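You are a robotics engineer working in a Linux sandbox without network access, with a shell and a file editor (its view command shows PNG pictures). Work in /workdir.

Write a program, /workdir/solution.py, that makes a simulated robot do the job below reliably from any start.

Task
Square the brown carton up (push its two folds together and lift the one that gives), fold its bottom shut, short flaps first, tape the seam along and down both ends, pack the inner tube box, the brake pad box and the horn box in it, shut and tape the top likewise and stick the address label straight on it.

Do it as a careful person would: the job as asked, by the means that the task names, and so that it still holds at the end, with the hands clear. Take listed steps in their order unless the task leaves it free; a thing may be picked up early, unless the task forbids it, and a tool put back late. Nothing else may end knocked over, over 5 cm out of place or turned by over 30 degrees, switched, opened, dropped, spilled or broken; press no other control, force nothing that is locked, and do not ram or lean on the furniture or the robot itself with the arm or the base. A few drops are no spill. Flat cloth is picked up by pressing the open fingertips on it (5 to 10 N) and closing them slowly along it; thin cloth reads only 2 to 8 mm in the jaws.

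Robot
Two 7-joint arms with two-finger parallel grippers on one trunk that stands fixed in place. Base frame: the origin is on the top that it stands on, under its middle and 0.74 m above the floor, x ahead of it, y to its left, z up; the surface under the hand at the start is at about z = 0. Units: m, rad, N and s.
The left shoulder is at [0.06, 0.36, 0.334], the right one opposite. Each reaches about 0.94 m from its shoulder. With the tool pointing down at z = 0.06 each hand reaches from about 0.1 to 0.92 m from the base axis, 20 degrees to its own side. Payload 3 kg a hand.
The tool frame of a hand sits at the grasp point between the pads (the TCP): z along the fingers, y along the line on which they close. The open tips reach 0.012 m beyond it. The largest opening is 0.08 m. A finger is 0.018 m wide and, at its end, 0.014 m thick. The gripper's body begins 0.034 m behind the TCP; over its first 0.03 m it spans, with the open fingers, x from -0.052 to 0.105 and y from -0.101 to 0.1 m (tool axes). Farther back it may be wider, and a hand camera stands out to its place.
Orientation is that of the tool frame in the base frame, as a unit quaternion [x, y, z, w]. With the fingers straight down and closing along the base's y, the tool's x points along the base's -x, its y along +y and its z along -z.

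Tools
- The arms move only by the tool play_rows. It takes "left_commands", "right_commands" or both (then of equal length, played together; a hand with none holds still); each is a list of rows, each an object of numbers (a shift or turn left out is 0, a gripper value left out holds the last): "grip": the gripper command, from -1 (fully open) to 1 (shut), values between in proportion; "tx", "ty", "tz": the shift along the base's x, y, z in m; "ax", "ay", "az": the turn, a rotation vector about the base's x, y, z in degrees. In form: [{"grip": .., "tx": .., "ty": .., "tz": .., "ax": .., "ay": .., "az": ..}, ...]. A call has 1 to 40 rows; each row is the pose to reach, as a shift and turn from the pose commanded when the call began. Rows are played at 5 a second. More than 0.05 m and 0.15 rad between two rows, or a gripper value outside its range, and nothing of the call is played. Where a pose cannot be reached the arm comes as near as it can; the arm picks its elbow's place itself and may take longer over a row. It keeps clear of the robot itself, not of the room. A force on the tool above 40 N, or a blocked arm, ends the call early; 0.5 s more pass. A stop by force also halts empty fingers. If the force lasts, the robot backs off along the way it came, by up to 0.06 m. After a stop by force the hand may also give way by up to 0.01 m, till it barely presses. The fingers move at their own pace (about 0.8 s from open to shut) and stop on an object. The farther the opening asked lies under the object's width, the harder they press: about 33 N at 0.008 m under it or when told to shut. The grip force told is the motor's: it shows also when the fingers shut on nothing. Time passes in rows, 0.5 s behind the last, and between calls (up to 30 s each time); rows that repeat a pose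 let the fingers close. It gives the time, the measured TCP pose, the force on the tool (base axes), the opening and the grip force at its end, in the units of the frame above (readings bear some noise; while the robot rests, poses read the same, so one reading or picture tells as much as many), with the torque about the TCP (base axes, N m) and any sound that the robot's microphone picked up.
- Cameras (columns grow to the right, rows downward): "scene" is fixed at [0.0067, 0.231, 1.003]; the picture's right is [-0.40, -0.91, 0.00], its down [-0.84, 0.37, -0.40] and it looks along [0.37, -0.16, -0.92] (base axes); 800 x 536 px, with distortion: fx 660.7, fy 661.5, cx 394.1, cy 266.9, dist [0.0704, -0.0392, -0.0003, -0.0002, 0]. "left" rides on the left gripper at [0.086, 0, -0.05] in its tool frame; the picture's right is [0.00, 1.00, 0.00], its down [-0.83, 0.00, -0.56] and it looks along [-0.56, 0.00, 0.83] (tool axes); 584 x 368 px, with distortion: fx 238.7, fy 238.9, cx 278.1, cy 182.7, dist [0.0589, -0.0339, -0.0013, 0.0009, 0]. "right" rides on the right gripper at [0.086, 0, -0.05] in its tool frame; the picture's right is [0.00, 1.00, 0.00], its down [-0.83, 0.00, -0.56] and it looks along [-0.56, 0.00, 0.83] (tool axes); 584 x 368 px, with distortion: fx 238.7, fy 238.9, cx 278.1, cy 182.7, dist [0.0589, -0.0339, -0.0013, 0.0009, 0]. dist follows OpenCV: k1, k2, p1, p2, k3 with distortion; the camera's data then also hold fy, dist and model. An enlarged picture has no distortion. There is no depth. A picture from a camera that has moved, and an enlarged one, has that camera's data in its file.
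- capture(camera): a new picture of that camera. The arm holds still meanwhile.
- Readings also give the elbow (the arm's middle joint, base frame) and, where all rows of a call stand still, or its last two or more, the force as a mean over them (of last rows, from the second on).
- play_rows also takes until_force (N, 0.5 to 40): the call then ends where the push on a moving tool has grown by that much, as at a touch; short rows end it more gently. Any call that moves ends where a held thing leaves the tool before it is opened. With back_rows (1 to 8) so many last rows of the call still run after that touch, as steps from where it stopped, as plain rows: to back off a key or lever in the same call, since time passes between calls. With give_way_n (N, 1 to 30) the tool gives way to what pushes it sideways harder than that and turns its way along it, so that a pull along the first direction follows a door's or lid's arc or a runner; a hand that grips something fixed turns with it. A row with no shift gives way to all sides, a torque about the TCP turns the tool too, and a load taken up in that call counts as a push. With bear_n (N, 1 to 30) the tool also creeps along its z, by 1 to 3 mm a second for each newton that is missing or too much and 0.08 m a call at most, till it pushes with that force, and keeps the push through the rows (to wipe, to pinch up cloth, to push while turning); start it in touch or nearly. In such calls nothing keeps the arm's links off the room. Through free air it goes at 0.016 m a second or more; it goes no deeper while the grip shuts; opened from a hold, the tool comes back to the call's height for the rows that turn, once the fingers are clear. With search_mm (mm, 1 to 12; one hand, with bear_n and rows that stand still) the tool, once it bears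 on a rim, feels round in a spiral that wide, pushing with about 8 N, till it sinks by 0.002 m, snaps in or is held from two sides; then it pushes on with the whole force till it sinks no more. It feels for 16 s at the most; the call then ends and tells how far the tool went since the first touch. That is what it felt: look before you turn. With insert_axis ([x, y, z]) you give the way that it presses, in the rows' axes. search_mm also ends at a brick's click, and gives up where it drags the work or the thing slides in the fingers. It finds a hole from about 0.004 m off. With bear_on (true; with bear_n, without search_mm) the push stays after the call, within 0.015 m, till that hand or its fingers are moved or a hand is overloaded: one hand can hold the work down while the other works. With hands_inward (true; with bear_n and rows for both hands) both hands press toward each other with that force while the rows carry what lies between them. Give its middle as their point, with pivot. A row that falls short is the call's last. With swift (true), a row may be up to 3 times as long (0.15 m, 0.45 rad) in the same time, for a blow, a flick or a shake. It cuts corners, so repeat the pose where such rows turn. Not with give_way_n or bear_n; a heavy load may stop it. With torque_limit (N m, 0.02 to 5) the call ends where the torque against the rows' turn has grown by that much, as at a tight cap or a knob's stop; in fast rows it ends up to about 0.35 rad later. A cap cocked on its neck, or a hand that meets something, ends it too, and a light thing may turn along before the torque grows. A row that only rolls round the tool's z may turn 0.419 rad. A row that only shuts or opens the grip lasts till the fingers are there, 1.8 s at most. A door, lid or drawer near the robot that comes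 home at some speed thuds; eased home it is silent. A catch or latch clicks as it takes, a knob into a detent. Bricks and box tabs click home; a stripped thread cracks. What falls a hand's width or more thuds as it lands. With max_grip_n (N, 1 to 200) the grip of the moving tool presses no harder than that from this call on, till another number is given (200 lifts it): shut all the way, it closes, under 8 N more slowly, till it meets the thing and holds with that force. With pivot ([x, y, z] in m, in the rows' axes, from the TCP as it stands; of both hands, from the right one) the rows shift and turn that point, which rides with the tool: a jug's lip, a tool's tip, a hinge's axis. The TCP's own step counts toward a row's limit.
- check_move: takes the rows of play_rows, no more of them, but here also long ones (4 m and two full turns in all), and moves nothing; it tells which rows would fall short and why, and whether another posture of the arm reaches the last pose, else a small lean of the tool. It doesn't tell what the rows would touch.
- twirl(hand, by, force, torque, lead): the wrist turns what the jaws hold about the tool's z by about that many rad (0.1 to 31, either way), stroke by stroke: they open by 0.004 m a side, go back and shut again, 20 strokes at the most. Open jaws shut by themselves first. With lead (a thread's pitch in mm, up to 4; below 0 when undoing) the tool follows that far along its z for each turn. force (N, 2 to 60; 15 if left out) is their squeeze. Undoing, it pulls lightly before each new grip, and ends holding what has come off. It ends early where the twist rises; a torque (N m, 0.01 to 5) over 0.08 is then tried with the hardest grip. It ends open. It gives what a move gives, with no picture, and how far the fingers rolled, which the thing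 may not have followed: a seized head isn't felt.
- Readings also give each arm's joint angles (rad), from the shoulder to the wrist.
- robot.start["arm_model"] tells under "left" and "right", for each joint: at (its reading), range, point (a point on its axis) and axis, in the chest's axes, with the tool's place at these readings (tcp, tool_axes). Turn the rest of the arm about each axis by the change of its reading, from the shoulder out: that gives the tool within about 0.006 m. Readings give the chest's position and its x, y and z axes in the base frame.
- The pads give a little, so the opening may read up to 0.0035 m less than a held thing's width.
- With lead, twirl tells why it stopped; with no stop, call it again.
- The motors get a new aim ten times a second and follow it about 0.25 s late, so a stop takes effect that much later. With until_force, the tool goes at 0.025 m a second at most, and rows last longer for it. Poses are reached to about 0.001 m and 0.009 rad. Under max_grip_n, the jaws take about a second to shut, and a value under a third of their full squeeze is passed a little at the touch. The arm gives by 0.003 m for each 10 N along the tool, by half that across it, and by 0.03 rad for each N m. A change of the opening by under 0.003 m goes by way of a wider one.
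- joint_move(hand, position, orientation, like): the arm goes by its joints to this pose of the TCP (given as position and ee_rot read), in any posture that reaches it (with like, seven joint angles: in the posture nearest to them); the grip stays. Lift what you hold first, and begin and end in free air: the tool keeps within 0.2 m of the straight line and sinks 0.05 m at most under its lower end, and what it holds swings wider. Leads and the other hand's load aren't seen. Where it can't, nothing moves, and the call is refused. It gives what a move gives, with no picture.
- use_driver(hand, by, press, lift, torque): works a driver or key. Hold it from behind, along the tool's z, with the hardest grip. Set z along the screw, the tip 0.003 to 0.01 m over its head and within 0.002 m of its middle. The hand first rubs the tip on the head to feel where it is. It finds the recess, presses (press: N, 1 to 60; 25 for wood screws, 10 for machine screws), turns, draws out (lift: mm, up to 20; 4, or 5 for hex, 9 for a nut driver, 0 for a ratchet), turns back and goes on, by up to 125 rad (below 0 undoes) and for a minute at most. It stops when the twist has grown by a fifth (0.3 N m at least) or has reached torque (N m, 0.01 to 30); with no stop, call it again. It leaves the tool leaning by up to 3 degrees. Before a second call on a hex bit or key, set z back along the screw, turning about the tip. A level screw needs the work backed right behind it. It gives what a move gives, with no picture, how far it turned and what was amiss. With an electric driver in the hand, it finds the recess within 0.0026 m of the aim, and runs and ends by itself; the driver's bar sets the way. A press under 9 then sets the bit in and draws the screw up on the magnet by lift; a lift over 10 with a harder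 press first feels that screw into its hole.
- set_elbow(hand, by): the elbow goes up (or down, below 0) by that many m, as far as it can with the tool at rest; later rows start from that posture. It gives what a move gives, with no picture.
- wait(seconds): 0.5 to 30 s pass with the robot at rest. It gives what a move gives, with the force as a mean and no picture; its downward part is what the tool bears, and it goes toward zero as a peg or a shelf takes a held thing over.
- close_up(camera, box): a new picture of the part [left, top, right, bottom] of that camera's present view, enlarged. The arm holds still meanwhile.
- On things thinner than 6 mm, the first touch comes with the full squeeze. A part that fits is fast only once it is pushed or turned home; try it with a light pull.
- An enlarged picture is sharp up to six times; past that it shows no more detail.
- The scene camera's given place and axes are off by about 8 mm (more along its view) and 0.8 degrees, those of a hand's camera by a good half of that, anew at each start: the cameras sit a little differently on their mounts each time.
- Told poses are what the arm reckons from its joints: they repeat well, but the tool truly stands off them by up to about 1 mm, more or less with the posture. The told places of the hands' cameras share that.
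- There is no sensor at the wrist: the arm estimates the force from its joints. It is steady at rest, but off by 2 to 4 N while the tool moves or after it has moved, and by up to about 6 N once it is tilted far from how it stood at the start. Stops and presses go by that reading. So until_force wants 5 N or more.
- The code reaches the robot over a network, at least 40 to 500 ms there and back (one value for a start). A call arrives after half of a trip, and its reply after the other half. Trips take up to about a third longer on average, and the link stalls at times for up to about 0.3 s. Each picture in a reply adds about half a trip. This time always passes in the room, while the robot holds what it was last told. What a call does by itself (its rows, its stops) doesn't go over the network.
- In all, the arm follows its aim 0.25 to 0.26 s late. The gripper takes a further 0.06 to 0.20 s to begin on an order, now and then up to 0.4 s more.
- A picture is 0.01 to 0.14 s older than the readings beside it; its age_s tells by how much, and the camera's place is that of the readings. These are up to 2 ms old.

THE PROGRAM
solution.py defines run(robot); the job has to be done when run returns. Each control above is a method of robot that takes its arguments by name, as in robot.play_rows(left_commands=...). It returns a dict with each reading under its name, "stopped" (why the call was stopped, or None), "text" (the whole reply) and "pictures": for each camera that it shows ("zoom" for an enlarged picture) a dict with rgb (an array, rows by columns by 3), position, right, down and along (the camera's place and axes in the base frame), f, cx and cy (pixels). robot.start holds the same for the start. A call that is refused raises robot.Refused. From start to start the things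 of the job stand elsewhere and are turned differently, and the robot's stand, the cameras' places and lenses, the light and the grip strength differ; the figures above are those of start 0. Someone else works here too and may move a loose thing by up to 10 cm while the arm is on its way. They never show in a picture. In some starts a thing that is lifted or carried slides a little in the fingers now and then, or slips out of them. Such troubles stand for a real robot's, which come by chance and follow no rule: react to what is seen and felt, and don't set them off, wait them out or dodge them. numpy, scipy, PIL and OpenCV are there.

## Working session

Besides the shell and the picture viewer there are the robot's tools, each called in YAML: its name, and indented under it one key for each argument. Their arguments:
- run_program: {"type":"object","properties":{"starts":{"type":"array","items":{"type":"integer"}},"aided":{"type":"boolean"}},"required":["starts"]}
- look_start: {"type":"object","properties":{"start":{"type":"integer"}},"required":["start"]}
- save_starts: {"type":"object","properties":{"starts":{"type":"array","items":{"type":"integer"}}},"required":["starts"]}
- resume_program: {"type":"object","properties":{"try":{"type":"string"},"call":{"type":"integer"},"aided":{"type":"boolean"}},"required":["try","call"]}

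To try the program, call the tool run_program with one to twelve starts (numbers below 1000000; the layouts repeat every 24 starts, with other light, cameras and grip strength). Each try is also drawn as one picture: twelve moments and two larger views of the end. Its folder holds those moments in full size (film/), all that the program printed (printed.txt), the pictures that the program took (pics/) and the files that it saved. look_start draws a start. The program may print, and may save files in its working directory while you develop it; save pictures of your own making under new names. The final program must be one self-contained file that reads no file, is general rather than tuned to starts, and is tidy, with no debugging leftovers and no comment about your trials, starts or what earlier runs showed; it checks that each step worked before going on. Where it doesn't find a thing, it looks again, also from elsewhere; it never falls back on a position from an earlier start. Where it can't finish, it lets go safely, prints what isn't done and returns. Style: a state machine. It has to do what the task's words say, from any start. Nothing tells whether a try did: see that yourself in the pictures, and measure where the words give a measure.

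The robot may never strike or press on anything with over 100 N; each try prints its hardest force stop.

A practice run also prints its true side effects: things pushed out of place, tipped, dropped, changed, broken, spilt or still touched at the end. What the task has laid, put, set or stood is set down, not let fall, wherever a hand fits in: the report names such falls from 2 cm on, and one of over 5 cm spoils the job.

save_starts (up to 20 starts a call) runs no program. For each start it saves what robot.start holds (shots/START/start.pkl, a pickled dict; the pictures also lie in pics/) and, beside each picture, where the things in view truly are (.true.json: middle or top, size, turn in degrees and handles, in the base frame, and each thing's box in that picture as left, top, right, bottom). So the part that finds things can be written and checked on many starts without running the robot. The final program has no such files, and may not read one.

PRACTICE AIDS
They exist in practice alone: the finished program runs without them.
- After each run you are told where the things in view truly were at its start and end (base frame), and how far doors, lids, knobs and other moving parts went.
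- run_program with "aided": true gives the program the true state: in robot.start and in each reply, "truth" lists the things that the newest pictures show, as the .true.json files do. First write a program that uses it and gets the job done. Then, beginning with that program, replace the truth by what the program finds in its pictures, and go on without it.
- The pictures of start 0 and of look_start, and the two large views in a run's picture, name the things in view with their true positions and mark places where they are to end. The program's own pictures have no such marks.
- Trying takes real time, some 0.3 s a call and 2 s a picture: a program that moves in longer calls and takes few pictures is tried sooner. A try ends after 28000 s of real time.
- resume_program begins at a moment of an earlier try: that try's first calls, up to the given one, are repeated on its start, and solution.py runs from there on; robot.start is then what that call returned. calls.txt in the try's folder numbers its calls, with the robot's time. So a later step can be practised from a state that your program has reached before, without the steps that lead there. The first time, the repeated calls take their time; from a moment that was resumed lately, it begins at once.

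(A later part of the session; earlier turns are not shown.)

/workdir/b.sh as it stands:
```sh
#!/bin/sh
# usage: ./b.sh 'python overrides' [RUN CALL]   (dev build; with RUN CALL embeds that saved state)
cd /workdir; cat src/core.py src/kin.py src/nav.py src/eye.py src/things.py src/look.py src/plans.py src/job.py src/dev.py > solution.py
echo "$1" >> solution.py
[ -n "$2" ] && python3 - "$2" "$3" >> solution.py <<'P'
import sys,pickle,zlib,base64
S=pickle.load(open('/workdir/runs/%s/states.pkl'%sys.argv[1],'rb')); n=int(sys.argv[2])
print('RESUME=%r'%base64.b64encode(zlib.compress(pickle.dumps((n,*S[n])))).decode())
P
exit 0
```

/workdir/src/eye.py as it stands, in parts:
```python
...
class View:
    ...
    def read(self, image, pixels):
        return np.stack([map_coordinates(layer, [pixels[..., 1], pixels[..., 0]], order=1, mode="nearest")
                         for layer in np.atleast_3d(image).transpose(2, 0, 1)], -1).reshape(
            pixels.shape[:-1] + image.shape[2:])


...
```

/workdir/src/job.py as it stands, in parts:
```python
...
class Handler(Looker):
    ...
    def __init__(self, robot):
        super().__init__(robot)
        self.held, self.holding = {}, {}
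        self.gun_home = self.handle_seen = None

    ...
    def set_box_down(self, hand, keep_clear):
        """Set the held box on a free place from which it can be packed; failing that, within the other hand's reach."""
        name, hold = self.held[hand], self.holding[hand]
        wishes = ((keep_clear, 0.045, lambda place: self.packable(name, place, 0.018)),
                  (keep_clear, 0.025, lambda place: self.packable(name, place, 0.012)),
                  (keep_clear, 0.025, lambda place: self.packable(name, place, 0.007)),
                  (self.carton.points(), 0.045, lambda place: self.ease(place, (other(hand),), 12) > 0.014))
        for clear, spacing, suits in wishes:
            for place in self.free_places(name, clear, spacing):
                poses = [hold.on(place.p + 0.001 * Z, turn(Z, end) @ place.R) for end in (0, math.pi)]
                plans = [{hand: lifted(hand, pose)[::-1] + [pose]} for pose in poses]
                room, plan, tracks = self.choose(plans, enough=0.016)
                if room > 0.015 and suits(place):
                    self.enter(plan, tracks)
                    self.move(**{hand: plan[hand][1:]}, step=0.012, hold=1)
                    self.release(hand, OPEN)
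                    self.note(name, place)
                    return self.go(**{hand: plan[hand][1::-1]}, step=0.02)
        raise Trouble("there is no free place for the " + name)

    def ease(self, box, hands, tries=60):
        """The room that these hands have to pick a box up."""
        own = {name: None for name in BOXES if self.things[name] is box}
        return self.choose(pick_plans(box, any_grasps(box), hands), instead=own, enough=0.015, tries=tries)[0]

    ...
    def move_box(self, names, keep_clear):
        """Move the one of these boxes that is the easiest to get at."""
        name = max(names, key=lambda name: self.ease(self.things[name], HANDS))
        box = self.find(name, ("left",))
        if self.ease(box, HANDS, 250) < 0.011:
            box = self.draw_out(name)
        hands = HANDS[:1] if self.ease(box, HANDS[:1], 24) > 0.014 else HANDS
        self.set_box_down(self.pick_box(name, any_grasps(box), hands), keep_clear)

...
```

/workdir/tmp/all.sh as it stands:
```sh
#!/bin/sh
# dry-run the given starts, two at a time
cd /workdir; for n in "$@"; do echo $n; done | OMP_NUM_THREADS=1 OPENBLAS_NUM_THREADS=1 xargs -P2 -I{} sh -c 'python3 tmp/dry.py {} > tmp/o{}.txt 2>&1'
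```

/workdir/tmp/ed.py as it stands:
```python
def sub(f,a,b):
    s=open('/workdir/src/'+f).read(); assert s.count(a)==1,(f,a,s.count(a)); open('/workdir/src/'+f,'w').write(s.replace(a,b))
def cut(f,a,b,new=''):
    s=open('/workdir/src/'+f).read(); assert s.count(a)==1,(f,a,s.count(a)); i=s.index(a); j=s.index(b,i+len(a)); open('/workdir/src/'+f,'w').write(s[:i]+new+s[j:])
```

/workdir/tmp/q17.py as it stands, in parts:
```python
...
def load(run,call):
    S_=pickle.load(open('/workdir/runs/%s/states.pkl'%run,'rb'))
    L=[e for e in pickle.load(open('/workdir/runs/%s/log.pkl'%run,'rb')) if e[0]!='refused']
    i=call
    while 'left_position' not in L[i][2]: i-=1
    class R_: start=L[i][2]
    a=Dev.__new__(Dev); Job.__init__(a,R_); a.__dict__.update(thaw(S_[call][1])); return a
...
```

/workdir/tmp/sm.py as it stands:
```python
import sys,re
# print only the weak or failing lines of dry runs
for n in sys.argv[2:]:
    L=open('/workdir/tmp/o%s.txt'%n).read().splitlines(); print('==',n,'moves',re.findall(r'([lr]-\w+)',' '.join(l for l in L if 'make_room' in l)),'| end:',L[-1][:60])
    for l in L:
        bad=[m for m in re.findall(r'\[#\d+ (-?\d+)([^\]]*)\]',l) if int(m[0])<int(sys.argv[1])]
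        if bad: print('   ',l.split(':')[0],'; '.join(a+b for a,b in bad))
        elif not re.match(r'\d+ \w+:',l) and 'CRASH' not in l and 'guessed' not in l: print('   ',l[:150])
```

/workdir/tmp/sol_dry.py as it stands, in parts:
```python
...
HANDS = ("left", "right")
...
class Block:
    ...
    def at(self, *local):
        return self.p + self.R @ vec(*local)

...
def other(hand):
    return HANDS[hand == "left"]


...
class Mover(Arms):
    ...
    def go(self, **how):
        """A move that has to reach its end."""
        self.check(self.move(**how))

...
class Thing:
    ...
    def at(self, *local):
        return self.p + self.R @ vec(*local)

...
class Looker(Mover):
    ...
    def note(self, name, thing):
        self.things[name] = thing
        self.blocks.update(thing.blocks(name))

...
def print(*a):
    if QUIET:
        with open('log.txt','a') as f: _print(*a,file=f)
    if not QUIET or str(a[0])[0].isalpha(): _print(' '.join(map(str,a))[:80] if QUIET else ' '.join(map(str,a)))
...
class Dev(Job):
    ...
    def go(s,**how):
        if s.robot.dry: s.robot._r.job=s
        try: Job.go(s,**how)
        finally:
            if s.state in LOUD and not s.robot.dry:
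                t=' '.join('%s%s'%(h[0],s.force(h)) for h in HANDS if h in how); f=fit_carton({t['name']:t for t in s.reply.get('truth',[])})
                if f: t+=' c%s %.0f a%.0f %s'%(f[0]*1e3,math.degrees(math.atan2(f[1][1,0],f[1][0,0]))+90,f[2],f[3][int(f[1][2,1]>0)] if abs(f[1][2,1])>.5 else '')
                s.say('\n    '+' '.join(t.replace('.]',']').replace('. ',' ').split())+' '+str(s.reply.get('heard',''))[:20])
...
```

```bash
cd /workdir; grep -l "fingers missed the [hbgi]\|gun seems" runs/06*/printed.txt; python3 - <<'E'
import pickle,numpy as np,glob,re
np.set_printoptions(precision=3,suppress=True,linewidth=200)
for f in sorted(glob.glob('/workdir/runs/06*/log.txt')):
    T=open(f).read().split('\n')
    for i,l in enumerate(T):
        if 'fingers missed the' in l and 'folds' not in l or 'as was asked' in l or 'force on the tool changed' in l: print(f[14:-8],T[i-1][:230],'|',l[:50])
E
```

```text
runs/061_start8/printed.txt
runs/065_start35/printed.txt
runs/066_start0/printed.txt
runs/066_start12/printed.txt
runs/067_start11/printed.txt
runs/067_start13/printed.txt
061_start14 349 pack: inner err(-0.5,1.3,-0) m0.59 [#1 14 |r other arm 14@0/5] | pack: stopped in row 8 (right hand): the force on 
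061_start7 52 make_room: horn  err(-0.7,0.4,1) m0.62 [#2 15] | make_room: stopped in row 8 (left hand): the force
061_start8 516 pack: horn  err(0.5,-3.7,4) m0.48 [#1 15] r-horn | pack: the fingers missed the horn box
065_start22 65 make_room: inner err(0.9,0.6,0) m0.79 [#6 15] | make_room: stopped in row 9 (left hand): the force
065_start35 575 pack: horn  err(0.3,4.1,0) m0.65 [#2 15 |l joints 23@0/5 at label 5] l-horn | pack: the fingers missed the horn box
067_start11 tape: the held thing left the tool | fold_long: the fingers missed the gun
067_start13 30 make_room: brake err(1.2,-0.0,-0) m0.77 [#6 15] l-brak | make_room: the fingers missed the brake pad box
```

```bash
cd /workdir; python3 - <<'E'
import pickle,numpy as np
np.set_printoptions(precision=3,suppress=True,linewidth=200)
for run,a,nm in (('061_start14',349,'inner tube box'),('061_start7',52,'horn box'),('061_start8',516,'horn box'),('065_start22',65,'inner tube box'),('065_start35',575,'horn box'),('067_start13',30,'brake pad box')):
    L=[x for x in pickle.load(open('/workdir/runs/%s/log.pkl'%run,'rb')) if x[0]!='refused']; print(run); prev=None; c=0
    for i in range(a,min(a+26,len(L))):
        n,k,r=L[i]
        if not r.get('left_position'): continue
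        T={t['name']:t for t in r.get('truth',[])}
        if nm not in T: continue
        p=np.array(T[nm]['centre']); h=min(('left','right'),key=lambda h:np.linalg.norm(r[h+'_position']-p))
        if np.linalg.norm(r[h+'_position']-p)<.14 and c<6: c+=1; print(' ',i,n,r['clock'],h,np.array(r[h+'_position']),'w%.3f'%r[h+'_width'],p,T[nm]['yaw'],T[nm].get('tilt'),r.get('heard',''),(r['stopped'] or '')[:20])
E
```

```text
061_start14
  357 joint_move 760.8 right [0.288 0.395 0.147] w0.000 [0.29  0.394 0.025] -109.0 0  
  358 play_rows 762.4 right [0.288 0.394 0.147] w0.080 [0.29  0.394 0.025] -109.0 0  
  360 wait 763.6 right [0.288 0.394 0.147] w0.080 [0.29  0.394 0.025] -109.0 0  
  362 play_rows 768.2 right [0.289 0.394 0.064] w0.080 [0.351 0.383 0.025] -110.0 0  stopped in row 8 (ri
  363 play_rows 769.3 right [0.289 0.394 0.065] w0.080 [0.351 0.383 0.025] -110.0 0  
  364 play_rows 770.1 right [0.289 0.394 0.065] w0.080 [0.351 0.383 0.025] -110.0 0  
061_start7
  59 joint_move 151.3 left [0.336 0.241 0.142] w0.080 [0.332 0.244 0.023] 73.0 0  
  60 play_rows 152.4 left [0.336 0.242 0.142] w0.080 [0.332 0.244 0.023] 73.0 0  
  61 wait 153.8 left [0.336 0.242 0.142] w0.080 [0.332 0.244 0.023] 73.0 0  
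  63 play_rows 159.0 left [0.332 0.243 0.06 ] w0.080 [0.4   0.229 0.023] 70.0 0  stopped in row 8 (le
  64 play_rows 160.1 left [0.332 0.243 0.06 ] w0.080 [0.4   0.229 0.022] 70.0 0  
  65 play_rows 161.2 left [0.332 0.243 0.06 ] w0.080 [0.4   0.229 0.022] 70.0 0  
061_start8
  523 joint_move 1176.6 right [ 0.596 -0.404  0.142] w0.020 [ 0.597 -0.4    0.023] 160.0 0  
  524 play_rows 1177.9 right [ 0.596 -0.404  0.142] w0.080 [ 0.597 -0.4    0.023] 160.0 0  
  525 wait 1179.1 right [ 0.596 -0.404  0.142] w0.080 [ 0.597 -0.4    0.023] 160.0 0  
  527 play_rows 1184.3 right [ 0.596 -0.404  0.042] w0.080 [ 0.597 -0.491  0.023] 163.0 0  
  528 play_rows 1185.9 right [ 0.596 -0.404  0.042] w0.000 [ 0.597 -0.491  0.023] 163.0 0  
  529 play_rows 1187.4 right [ 0.596 -0.404  0.042] w0.080 [ 0.597 -0.491  0.023] 163.0 0  
065_start22
  73 joint_move 181.2 left [0.214 0.213 0.147] w0.080 [0.179 0.248 0.025] 149.0 0  
  74 play_rows 182.1 left [0.214 0.213 0.147] w0.080 [0.179 0.248 0.025] 149.0 0  
  75 wait 183.3 left [0.214 0.213 0.147] w0.080 [0.179 0.248 0.025] 149.0 0  
  77 play_rows 188.8 left [0.179 0.248 0.065] w0.080 [0.232 0.273 0.025] 151.0 0  stopped in row 9 (le
  78 play_rows 189.7 left [0.178 0.248 0.065] w0.080 [0.232 0.273 0.025] 151.0 0  
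  79 play_rows 191.3 left [0.178 0.248 0.065] w0.080 [0.232 0.273 0.025] 151.0 0  
065_start35
  583 joint_move 1293.8 left [0.348 0.443 0.142] w0.056 [0.352 0.445 0.023] 123.0 0  
  584 play_rows 1295.5 left [0.349 0.443 0.142] w0.080 [0.352 0.445 0.023] 123.0 0  
  585 wait 1296.8 left [0.349 0.443 0.142] w0.080 [0.352 0.445 0.023] 123.0 0  
  587 play_rows 1302.1 left [0.349 0.443 0.042] w0.080 [0.286 0.377 0.023] 123.0 0  
  588 play_rows 1303.8 left [0.349 0.443 0.042] w0.000 [0.286 0.377 0.023] 123.0 0  
  589 play_rows 1305.5 left [0.349 0.443 0.042] w0.080 [0.286 0.377 0.023] 123.0 0  
067_start13
  37 joint_move 78.7 left [0.333 0.35  0.127] w0.080 [0.284 0.351 0.015] -73.0 0  
  38 play_rows 79.6 left [0.333 0.35  0.127] w0.080 [0.284 0.351 0.015] -73.0 0  
  39 wait 80.8 left [0.333 0.35  0.127] w0.080 [0.284 0.351 0.015] -73.0 0  
  41 play_rows 86.8 left [0.283 0.352 0.027] w0.080 [0.305 0.411 0.015] -72.0 0  
  42 play_rows 88.3 left [0.283 0.352 0.027] w0.000 [0.305 0.411 0.015] -72.0 0  
  43 play_rows 90.0 left [0.283 0.352 0.027] w0.080 [0.305 0.411 0.015] -72.0 0  
```

```bash
cd /workdir; ./b.sh ''; cp solution.py tmp/sol_dry.py; (SOL=/workdir/tmp/sol_dry.py timeout 500 tmp/all.sh 8 22; python3 tmp/sm.py 0 8 22) 2>&1 | tail; ./b.sh 'QUIET=True'
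```

```text
== 8 moves ['l-brak', 'r-horn', 'r-gun'] | end: 469 finish:
Traceback (most recent call last):
  File "/workdir/tmp/sm.py", line 4, in <module>
    L=open('/workdir/tmp/o%s.txt'%n).read().splitlines(); print('==',n,'moves',re.findall(r'([lr]-\w+)',' '.join(l for l in L if 'make_room' in l)),'| end:',L[-1][:60])
                                                                                                                                                             ~^^^^
IndexError: list index out of range
```

```bash
cd /workdir; pkill -f dry.py; (time OMP_NUM_THREADS=1 OPENBLAS_NUM_THREADS=1 SOL=/workdir/tmp/sol_dry.py timeout -s INT 100 python3 -u tmp/dry.py 22) 2>&1 | cut -c1-220 | tail -40
```

```text
27 make_room: [#0 15] l-horn put[54. 40.]
41 make_room: [#6 15] l-inne put[29. 25.]
56 make_room:
Traceback (most recent call last):
  File "/workdir/tmp/dry.py", line 52, in <module>
    g['run'](Robot(int(sys.argv[1]),*([sys.argv[2],int(sys.argv[3])] if len(sys.argv)>2 else [])))
    ~~~~~~~~^^^^^^^^^^^^^^^^^^^^^^^^^^^^^^^^^^^^^^^^^^^^^^^^^^^^^^^^^^^^^^^^^^^^^^^^^^^^^^^^^^^^^^
  File "solution.py", line 2570, in run
    try: a.run(state)
         ~~~~~^^^^^^^
  File "solution.py", line 2403, in run
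    failures[state], state, shaken = 0, self.step(state), False
                                        ~~~~~~~~~^^^^^^^
  File "solution.py", line 2546, in step
    try: return Job.step(s,state)
                ~~~~~~~~^^^^^^^^^
  File "solution.py", line 2395, in step
    return getattr(self, state)()
           ~~~~~~~~~~~~~~~~~~~~^^
  File "solution.py", line 2101, in make_room
    for place, plan, points, blocking in self.squaring_places():
                                         ~~~~~~~~~~~~~~~~~~~~^^
  File "solution.py", line 2090, in squaring_places
    if name != "carton" and room_to(thing.blocks(name).values(), points) < 0.007}
                            ~~~~~~~^^^^^^^^^^^^^^^^^^^^^^^^^^^^^^^^^^^^^
  File "solution.py", line 1715, in room_to
    return min(block.distance(points).min() for block in blocks)
  File "solution.py", line 1715, in <genexpr>
    return min(block.distance(points).min() for block in blocks)
               ~~~~~~~~~~~~~~^^^^^^^^
  File "solution.py", line 314, in distance
    return np.linalg.norm(np.maximum(d, 0), axis=-1) + np.minimum(d.max(-1), 0)
                                                                  ~~~~~^^^^
KeyboardInterrupt

real	1m40.189s
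user	1m32.829s
sys	0m1.482s
```

```bash
cd /workdir; uptime; (OMP_NUM_THREADS=1 OPENBLAS_NUM_THREADS=1 SOL=/workdir/tmp/sol_dry.py timeout -s INT 330 python3 -u tmp/dry.py 22 2>&1 | while IFS= read -r l; do echo "$(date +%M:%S) ${l:0:150}"; done) | head -60
```

```text
 10:11:19 up 17:15,  0 users,  load average: 0.93, 1.02, 1.03
11:21 0 survey:
11:44 15 make_room: [#6 15] l-brak put[42. 45.]
12:08 27 make_room: [#0 15] l-horn put[54. 40.]
12:44 41 make_room: [#6 15] l-inne put[29. 25.]
13:21 56 make_room: [#3 15] l-inne put[29. 25.]
14:02 68 make_room: [#3 15] l-inne put[29. 25.]
14:37 81 make_room: [#3 15] l-inne put[29. 25.]
15:16 94 make_room: [#3 15] l-inne put[29. 25.]
15:58 107 make_room: [#3 15] l-inne put[29. 25.]
16:34 120 make_room: [#3 15] l-inne put[29. 25.]
16:49 133 make_room:
16:49 Traceback (most recent call last):
16:49   File "/workdir/tmp/dry.py", line 52, in <module>
16:49     g['run'](Robot(int(sys.argv[1]),*([sys.argv[2],int(sys.argv[3])] if len(sys.argv)>2 else [])))
16:49     ~~~~~~~~^^^^^^^^^^^^^^^^^^^^^^^^^^^^^^^^^^^^^^^^^^^^^^^^^^^^^^^^^^^^^^^^^^^^^^^^^^^^^^^^^^^^^^
16:49   File "solution.py", line 2570, in run
16:49     try: a.run(state)
16:49          ~~~~~^^^^^^^
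16:49   File "solution.py", line 2403, in run
16:49     failures[state], state, shaken = 0, self.step(state), False
16:49                                         ~~~~~~~~~^^^^^^^
16:49   File "solution.py", line 2546, in step
16:49     try: return Job.step(s,state)
16:49                 ~~~~~~~~^^^^^^^^^
16:49   File "solution.py", line 2395, in step
16:49     return getattr(self, state)()
16:49            ~~~~~~~~~~~~~~~~~~~~^^
16:49   File "solution.py", line 2104, in make_room
16:49     reached = self.choose([plan], instead=gone)[0] > 0.008
16:49               ~~~~~~~~~~~^^^^^^^^^^^^^^^^^^^^^^
16:49   File "solution.py", line 2482, in choose
16:49     r=Job.choose(s,options,*a,**k)
16:49   File "solution.py", line 508, in choose
16:49     apart = arms_apart(tracks["left"][:, :, None], tracks["right"][:, None], self.load)
16:49   File "solution.py", line 398, in arms_apart
16:49     return np.minimum(ball_gap(a[..., (ka > 0) & (ka != 6), :], ra[(ka > 0) & (ka != 6)], b, rb),
16:49                       ~~~~~~~~^^^^^^^^^^^^^^^^^^^^^^^^^^^^^^^^^^^^^^^^^^^^^^^^^^^^^^^^^^^^^^^^^^
16:49   File "solution.py", line 299, in ball_gap
16:49     square = (a * a).sum(-1)[..., None] + (b * b).sum(-1)[..., None, :] - 2 * a @ b.swapaxes(-1, -2)
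16:49                                                                                   ~~~~~~~~~~^^^^^^^^
16:49 KeyboardInterrupt
```

```bash
cd /workdir; cat tmp/dry.py | sed -n 1,52p | cut -c1-200; grep make_room runs/065_start22/log.txt | cut -c1-200; python3 - <<'E'
import pickle,numpy as np
L=pickle.load(open('/workdir/runs/065_start22/log.pkl','rb')); T={}
for n,k,r in L[:30]:
    for t in r.get('truth',[]): T[t['name']]=t
for n,t in T.items():
    if 'flap' not in n and 'wall' not in n: print(n,np.round(t['centre'],3),t['yaw'])
E
head -2 runs/065_start22/log.txt
```

```text
"""Kinematic dry run of solution.py: python3 tmp/dry.py START"""
import sys,pickle,json,glob,numpy as np
g={'__name__':'sol'}; exec(compile(open(__import__('os').environ.get('SOL','/workdir/solution.py')).read(),'solution.py','exec'),g)
Rot=g['Rot']; Pose=g['Pose']
GUNS={}
class Robot:
    class Refused(Exception): pass
    dry_=True
    def __init__(s,n,log=None,call=None):
        s.start=pickle.load(open('/workdir/shots/%d/start.pkl'%n,'rb')); T={}
        for f in glob.glob('/workdir/shots/%d/pics/*.true.json'%n):
            for t in json.load(open(f))['things']: T[t['name']]=t
        import lay2; T=lay2.things(n)
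        if 'brown carton' not in T:
            q=T['brown carton inside']; a=np.radians(q['yaw']); T['brown carton']=dict(name='brown carton',centre=[q.get('centre',q.get('top'))[0]-.0445*np.sin(a),q.get('centre',q.get('top'))[1]+.0445
        if 'red tape gun' not in T: T['red tape gun']=dict(centre=[.33,T['brown carton']['centre'][1]-.39,.029],yaw=0); print('(gun guessed)')
        for k in T: T[k]['name']=k
        s.start['truth']=list(T.values())
        if log:
            L=pickle.load(open(log+'/log.pkl','rb'))
            for e in L[:call%len(L)+1]: s.start.update(e[2])
        s.q={h:np.array(s.start[h+'_joint angles']) for h in g['HANDS']}; s.t=0; s.w={h:.08 for h in s.q}
        s.cmd={h:g['forward'](h,s.q[h]) for h in s.q}
    def rep(s,**k):
        r=dict(s.start); r.update(stopped=None,text='',clock=s.t,heard='rip snap',left_wrist_force=[0,15,0],right_wrist_force=[0,-15,0])
        for h in s.q:
            P=g['forward'](h,s.q[h]); r[h+'_position']=P.p.tolist(); r[h+'_ee_rot']=Rot.from_matrix(P.R).as_quat().tolist(); r[h+'_joint angles']=s.q[h].tolist(); r[h+'_width']=s.w[h]
        r.update(k); return r
    def play_rows(s,left_commands=None,right_commands=None,swift=False,**o):
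        extra={}
        for h,rows in (('left',left_commands),('right',right_commands)):
            if not rows: continue
            assert len(rows)<=40
            c=s.cmd[h]; last=c
            for i,r in enumerate(rows):
                P=Pose(c.p+[r.get(k,0) for k in ('tx','ty','tz')],Rot.from_rotvec(np.radians([r.get(k,0) for k in ('ax','ay','az')])).as_matrix()@c.R)
                k=3 if swift else 1
                if np.linalg.norm(P.p-last.p)>0.05*k or np.linalg.norm(g['rotvec'](P.R@last.R.T))>0.15*k: raise s.Refused('row too long')
                q=g['follow'](h,s.q[h][None],[P])[0,0]
                if (q>g['JOINT_HI']).any() or (q<g['JOINT_LO']-[0,0,0,0,0,.376,0]).any():
                    extra[h+' hand out of reach']=1; print('   short',h,i,np.round(s.q[h],2).tolist(),np.round(q,2).tolist()); last=g['forward'](h,s.q[h]); break
                s.q[h]=q; last=P
                if 'grip' in r: s.w[h]=max((r['grip']>0.9)*(0.022 if P.p[2]>.06 or s.job.state=='tape' or min(b.distance(P.p) for b in s.job.things['gun'].blocks('gun').values())<.01 else .048),(1-r['
            s.cmd[h]=last
        s.t+=0.2*len(left_commands or right_commands)+.5
        return s.rep(**extra)
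    def joint_move(s,hand,position,orientation,like=None):
        P=Pose(position,Rot.from_quat(orientation).as_matrix()); Q=g['postures'](hand,P,0.01); like=s.q[hand] if like is None else like
        s.q[hand]=Q[np.linalg.norm(Q-like,axis=1).argmin()]; s.cmd[hand]=P; s.t+=3; return s.rep()
    def __getattr__(s,n): return lambda **k:s.rep()
if __name__=='__main__':
    g['run'](Robot(int(sys.argv[1]),*([sys.argv[2],int(sys.argv[3])] if len(sys.argv)>2 else [])))
30 make_room: brake err(-0.2,2.4,-0) m0.83 [#6 15] l-brak w45.6 put[29. 50.]
47 make_room: horn  err(-0.4,-1.1,1) m0.66 [#3 15] l-horn w54.7 put[42. 43.]
65 make_room: inner err(0.9,0.6,0) m0.79 [#6 15]
make_room: stopped in row 9 (left hand): the force on the tool changed by as much as was asked; the commanded pose now lies on the row's line, as far along as the tool got
91 make_room: inner err(0.9,0.4,-0) m0.86 [#6 15] l-inne w50.9 put[54. 43.]
108 make_room: [#1 25] (299,134,0 a2 m0.96) err(-0.3,-1.0,0.5,-0.1 a0)
brown carton [0.22  0.058 0.002] -85.0
inner tube box [0.179 0.248 0.025] 149.0
0 survey: ends[-64.  56.]
30 make_room: brake err(-0.2,2.4,-0) m0.83 [#6 15] l-brak w45.6 put[29. 50.]Traceback (most recent call last):
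  File "<stdin>", line 6, in <module>
KeyError: 'centre'
```

```bash
cd /workdir/tmp; cat > p9.py <<'E'
from ed import *
sub('job.py','''        self.held, self.holding = {}, {}
''','''        self.held, self.holding, self.set_by = {}, {}, {}
''')
sub('job.py','''                    self.note(name, place)
                    return self.go(''','''                    self.note(name, place)
                    self.set_by[name] = hand
                    return self.go(''')
sub('job.py','''        """Move the one of these boxes that is the easiest to get at."""''','''        """Move the one of these boxes that is the easiest to get at; a second time, rather with the other hand."""''')
sub('job.py','''        hands = HANDS[:1] if self.ease(box, HANDS[:1], 24) > 0.014 else HANDS
''','''        hand, need = (other(self.set_by[name]), 0.008) if name in self.set_by else ("left", 0.014)
        hands = (hand,) if self.ease(box, (hand,), 24) > need else HANDS
''')
E
python3 p9.py; cd ..; ./b.sh ''; cp solution.py tmp/sol_dry.py; (OMP_NUM_THREADS=1 OPENBLAS_NUM_THREADS=1 SOL=/workdir/tmp/sol_dry.py timeout -s INT 260 python3 -u tmp/dry.py 22 2>&1 | while IFS= read -r l; do echo "$(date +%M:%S) ${l:0:150}"; done) | head -40;  ./b.sh 'QUIET=True'
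```

```text
17:37 0 survey:
18:02 15 make_room: [#6 15] l-brak put[42. 45.]
18:25 27 make_room: [#0 15] l-horn put[54. 40.]
19:02 41 make_room: [#6 15] l-inne put[29. 25.]
19:33 56 make_room: [#0 15] r-inne put[ 57. -42.]
19:57 72 make_room: [#0 25]
19:59 82 square: [#1 15]
20:05 100 invert: [#12 20]
20:11 117 spread_long: [#11 21]
20:12 136 fold_short: [#2 25]
20:18 147 fold_long: [#0 25] [#0 24]
20:22 168 tape: [#0 12 |r joints 12@3/9] r-gun [#0 25] [#1 25] put[ 30. -41.]
20:23 201 check_tape:
20:33 208 lay_down: [#23 14 apart 185 arms 106 |l joints 16@22/24 |r joints 14@22/24]
20:37 229 stand_up: [#0 25]
20:40 246 spread_long: [#5 8 apart 36 arms 29 |l pole 8@9/14 |r self 29@0/14]
20:45 263 spread_short: [#2 25]
20:49 280 pack: [#1 15] r-inne [#0 25] put[28.  5.]
20:52 306 pack: [#0 15] l-brak [#0 25] put[28. -0.]
20:54 328 pack: [#0 15] l-horn [#0 25] put[26. -5.]
20:54 349 pack:
20:56 349 fold_short: [#8 19]
21:01 361 fold_long: [#0 25] [#0 25]
21:15 385 tape: [#0 18] r-gun [#0 25] [#1 25] put[ 30. -40.]
21:16 420 check_tape:
21:21 427 label: [#0 15] [#2 15]
21:24 446 press_label: [#0 25]
21:24 463 put_back:
21:25 465 finish:
```

```bash
cd /workdir; (SOL=/workdir/tmp/sol_dry.py setsid nice -n 19 sh -c 'for n in 0 1 2 3 4 5 6 7 8 9 10 11 12 13 14 15 16 17 18 19 20 21 23; do OMP_NUM_THREADS=1 OPENBLAS_NUM_THREADS=1 timeout 500 python3 -u tmp/dry.py $n > tmp/o$n.txt 2>&1; done' >/dev/null 2>&1 &); tail -1 solution.py
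```

```text
QUIET=True
```

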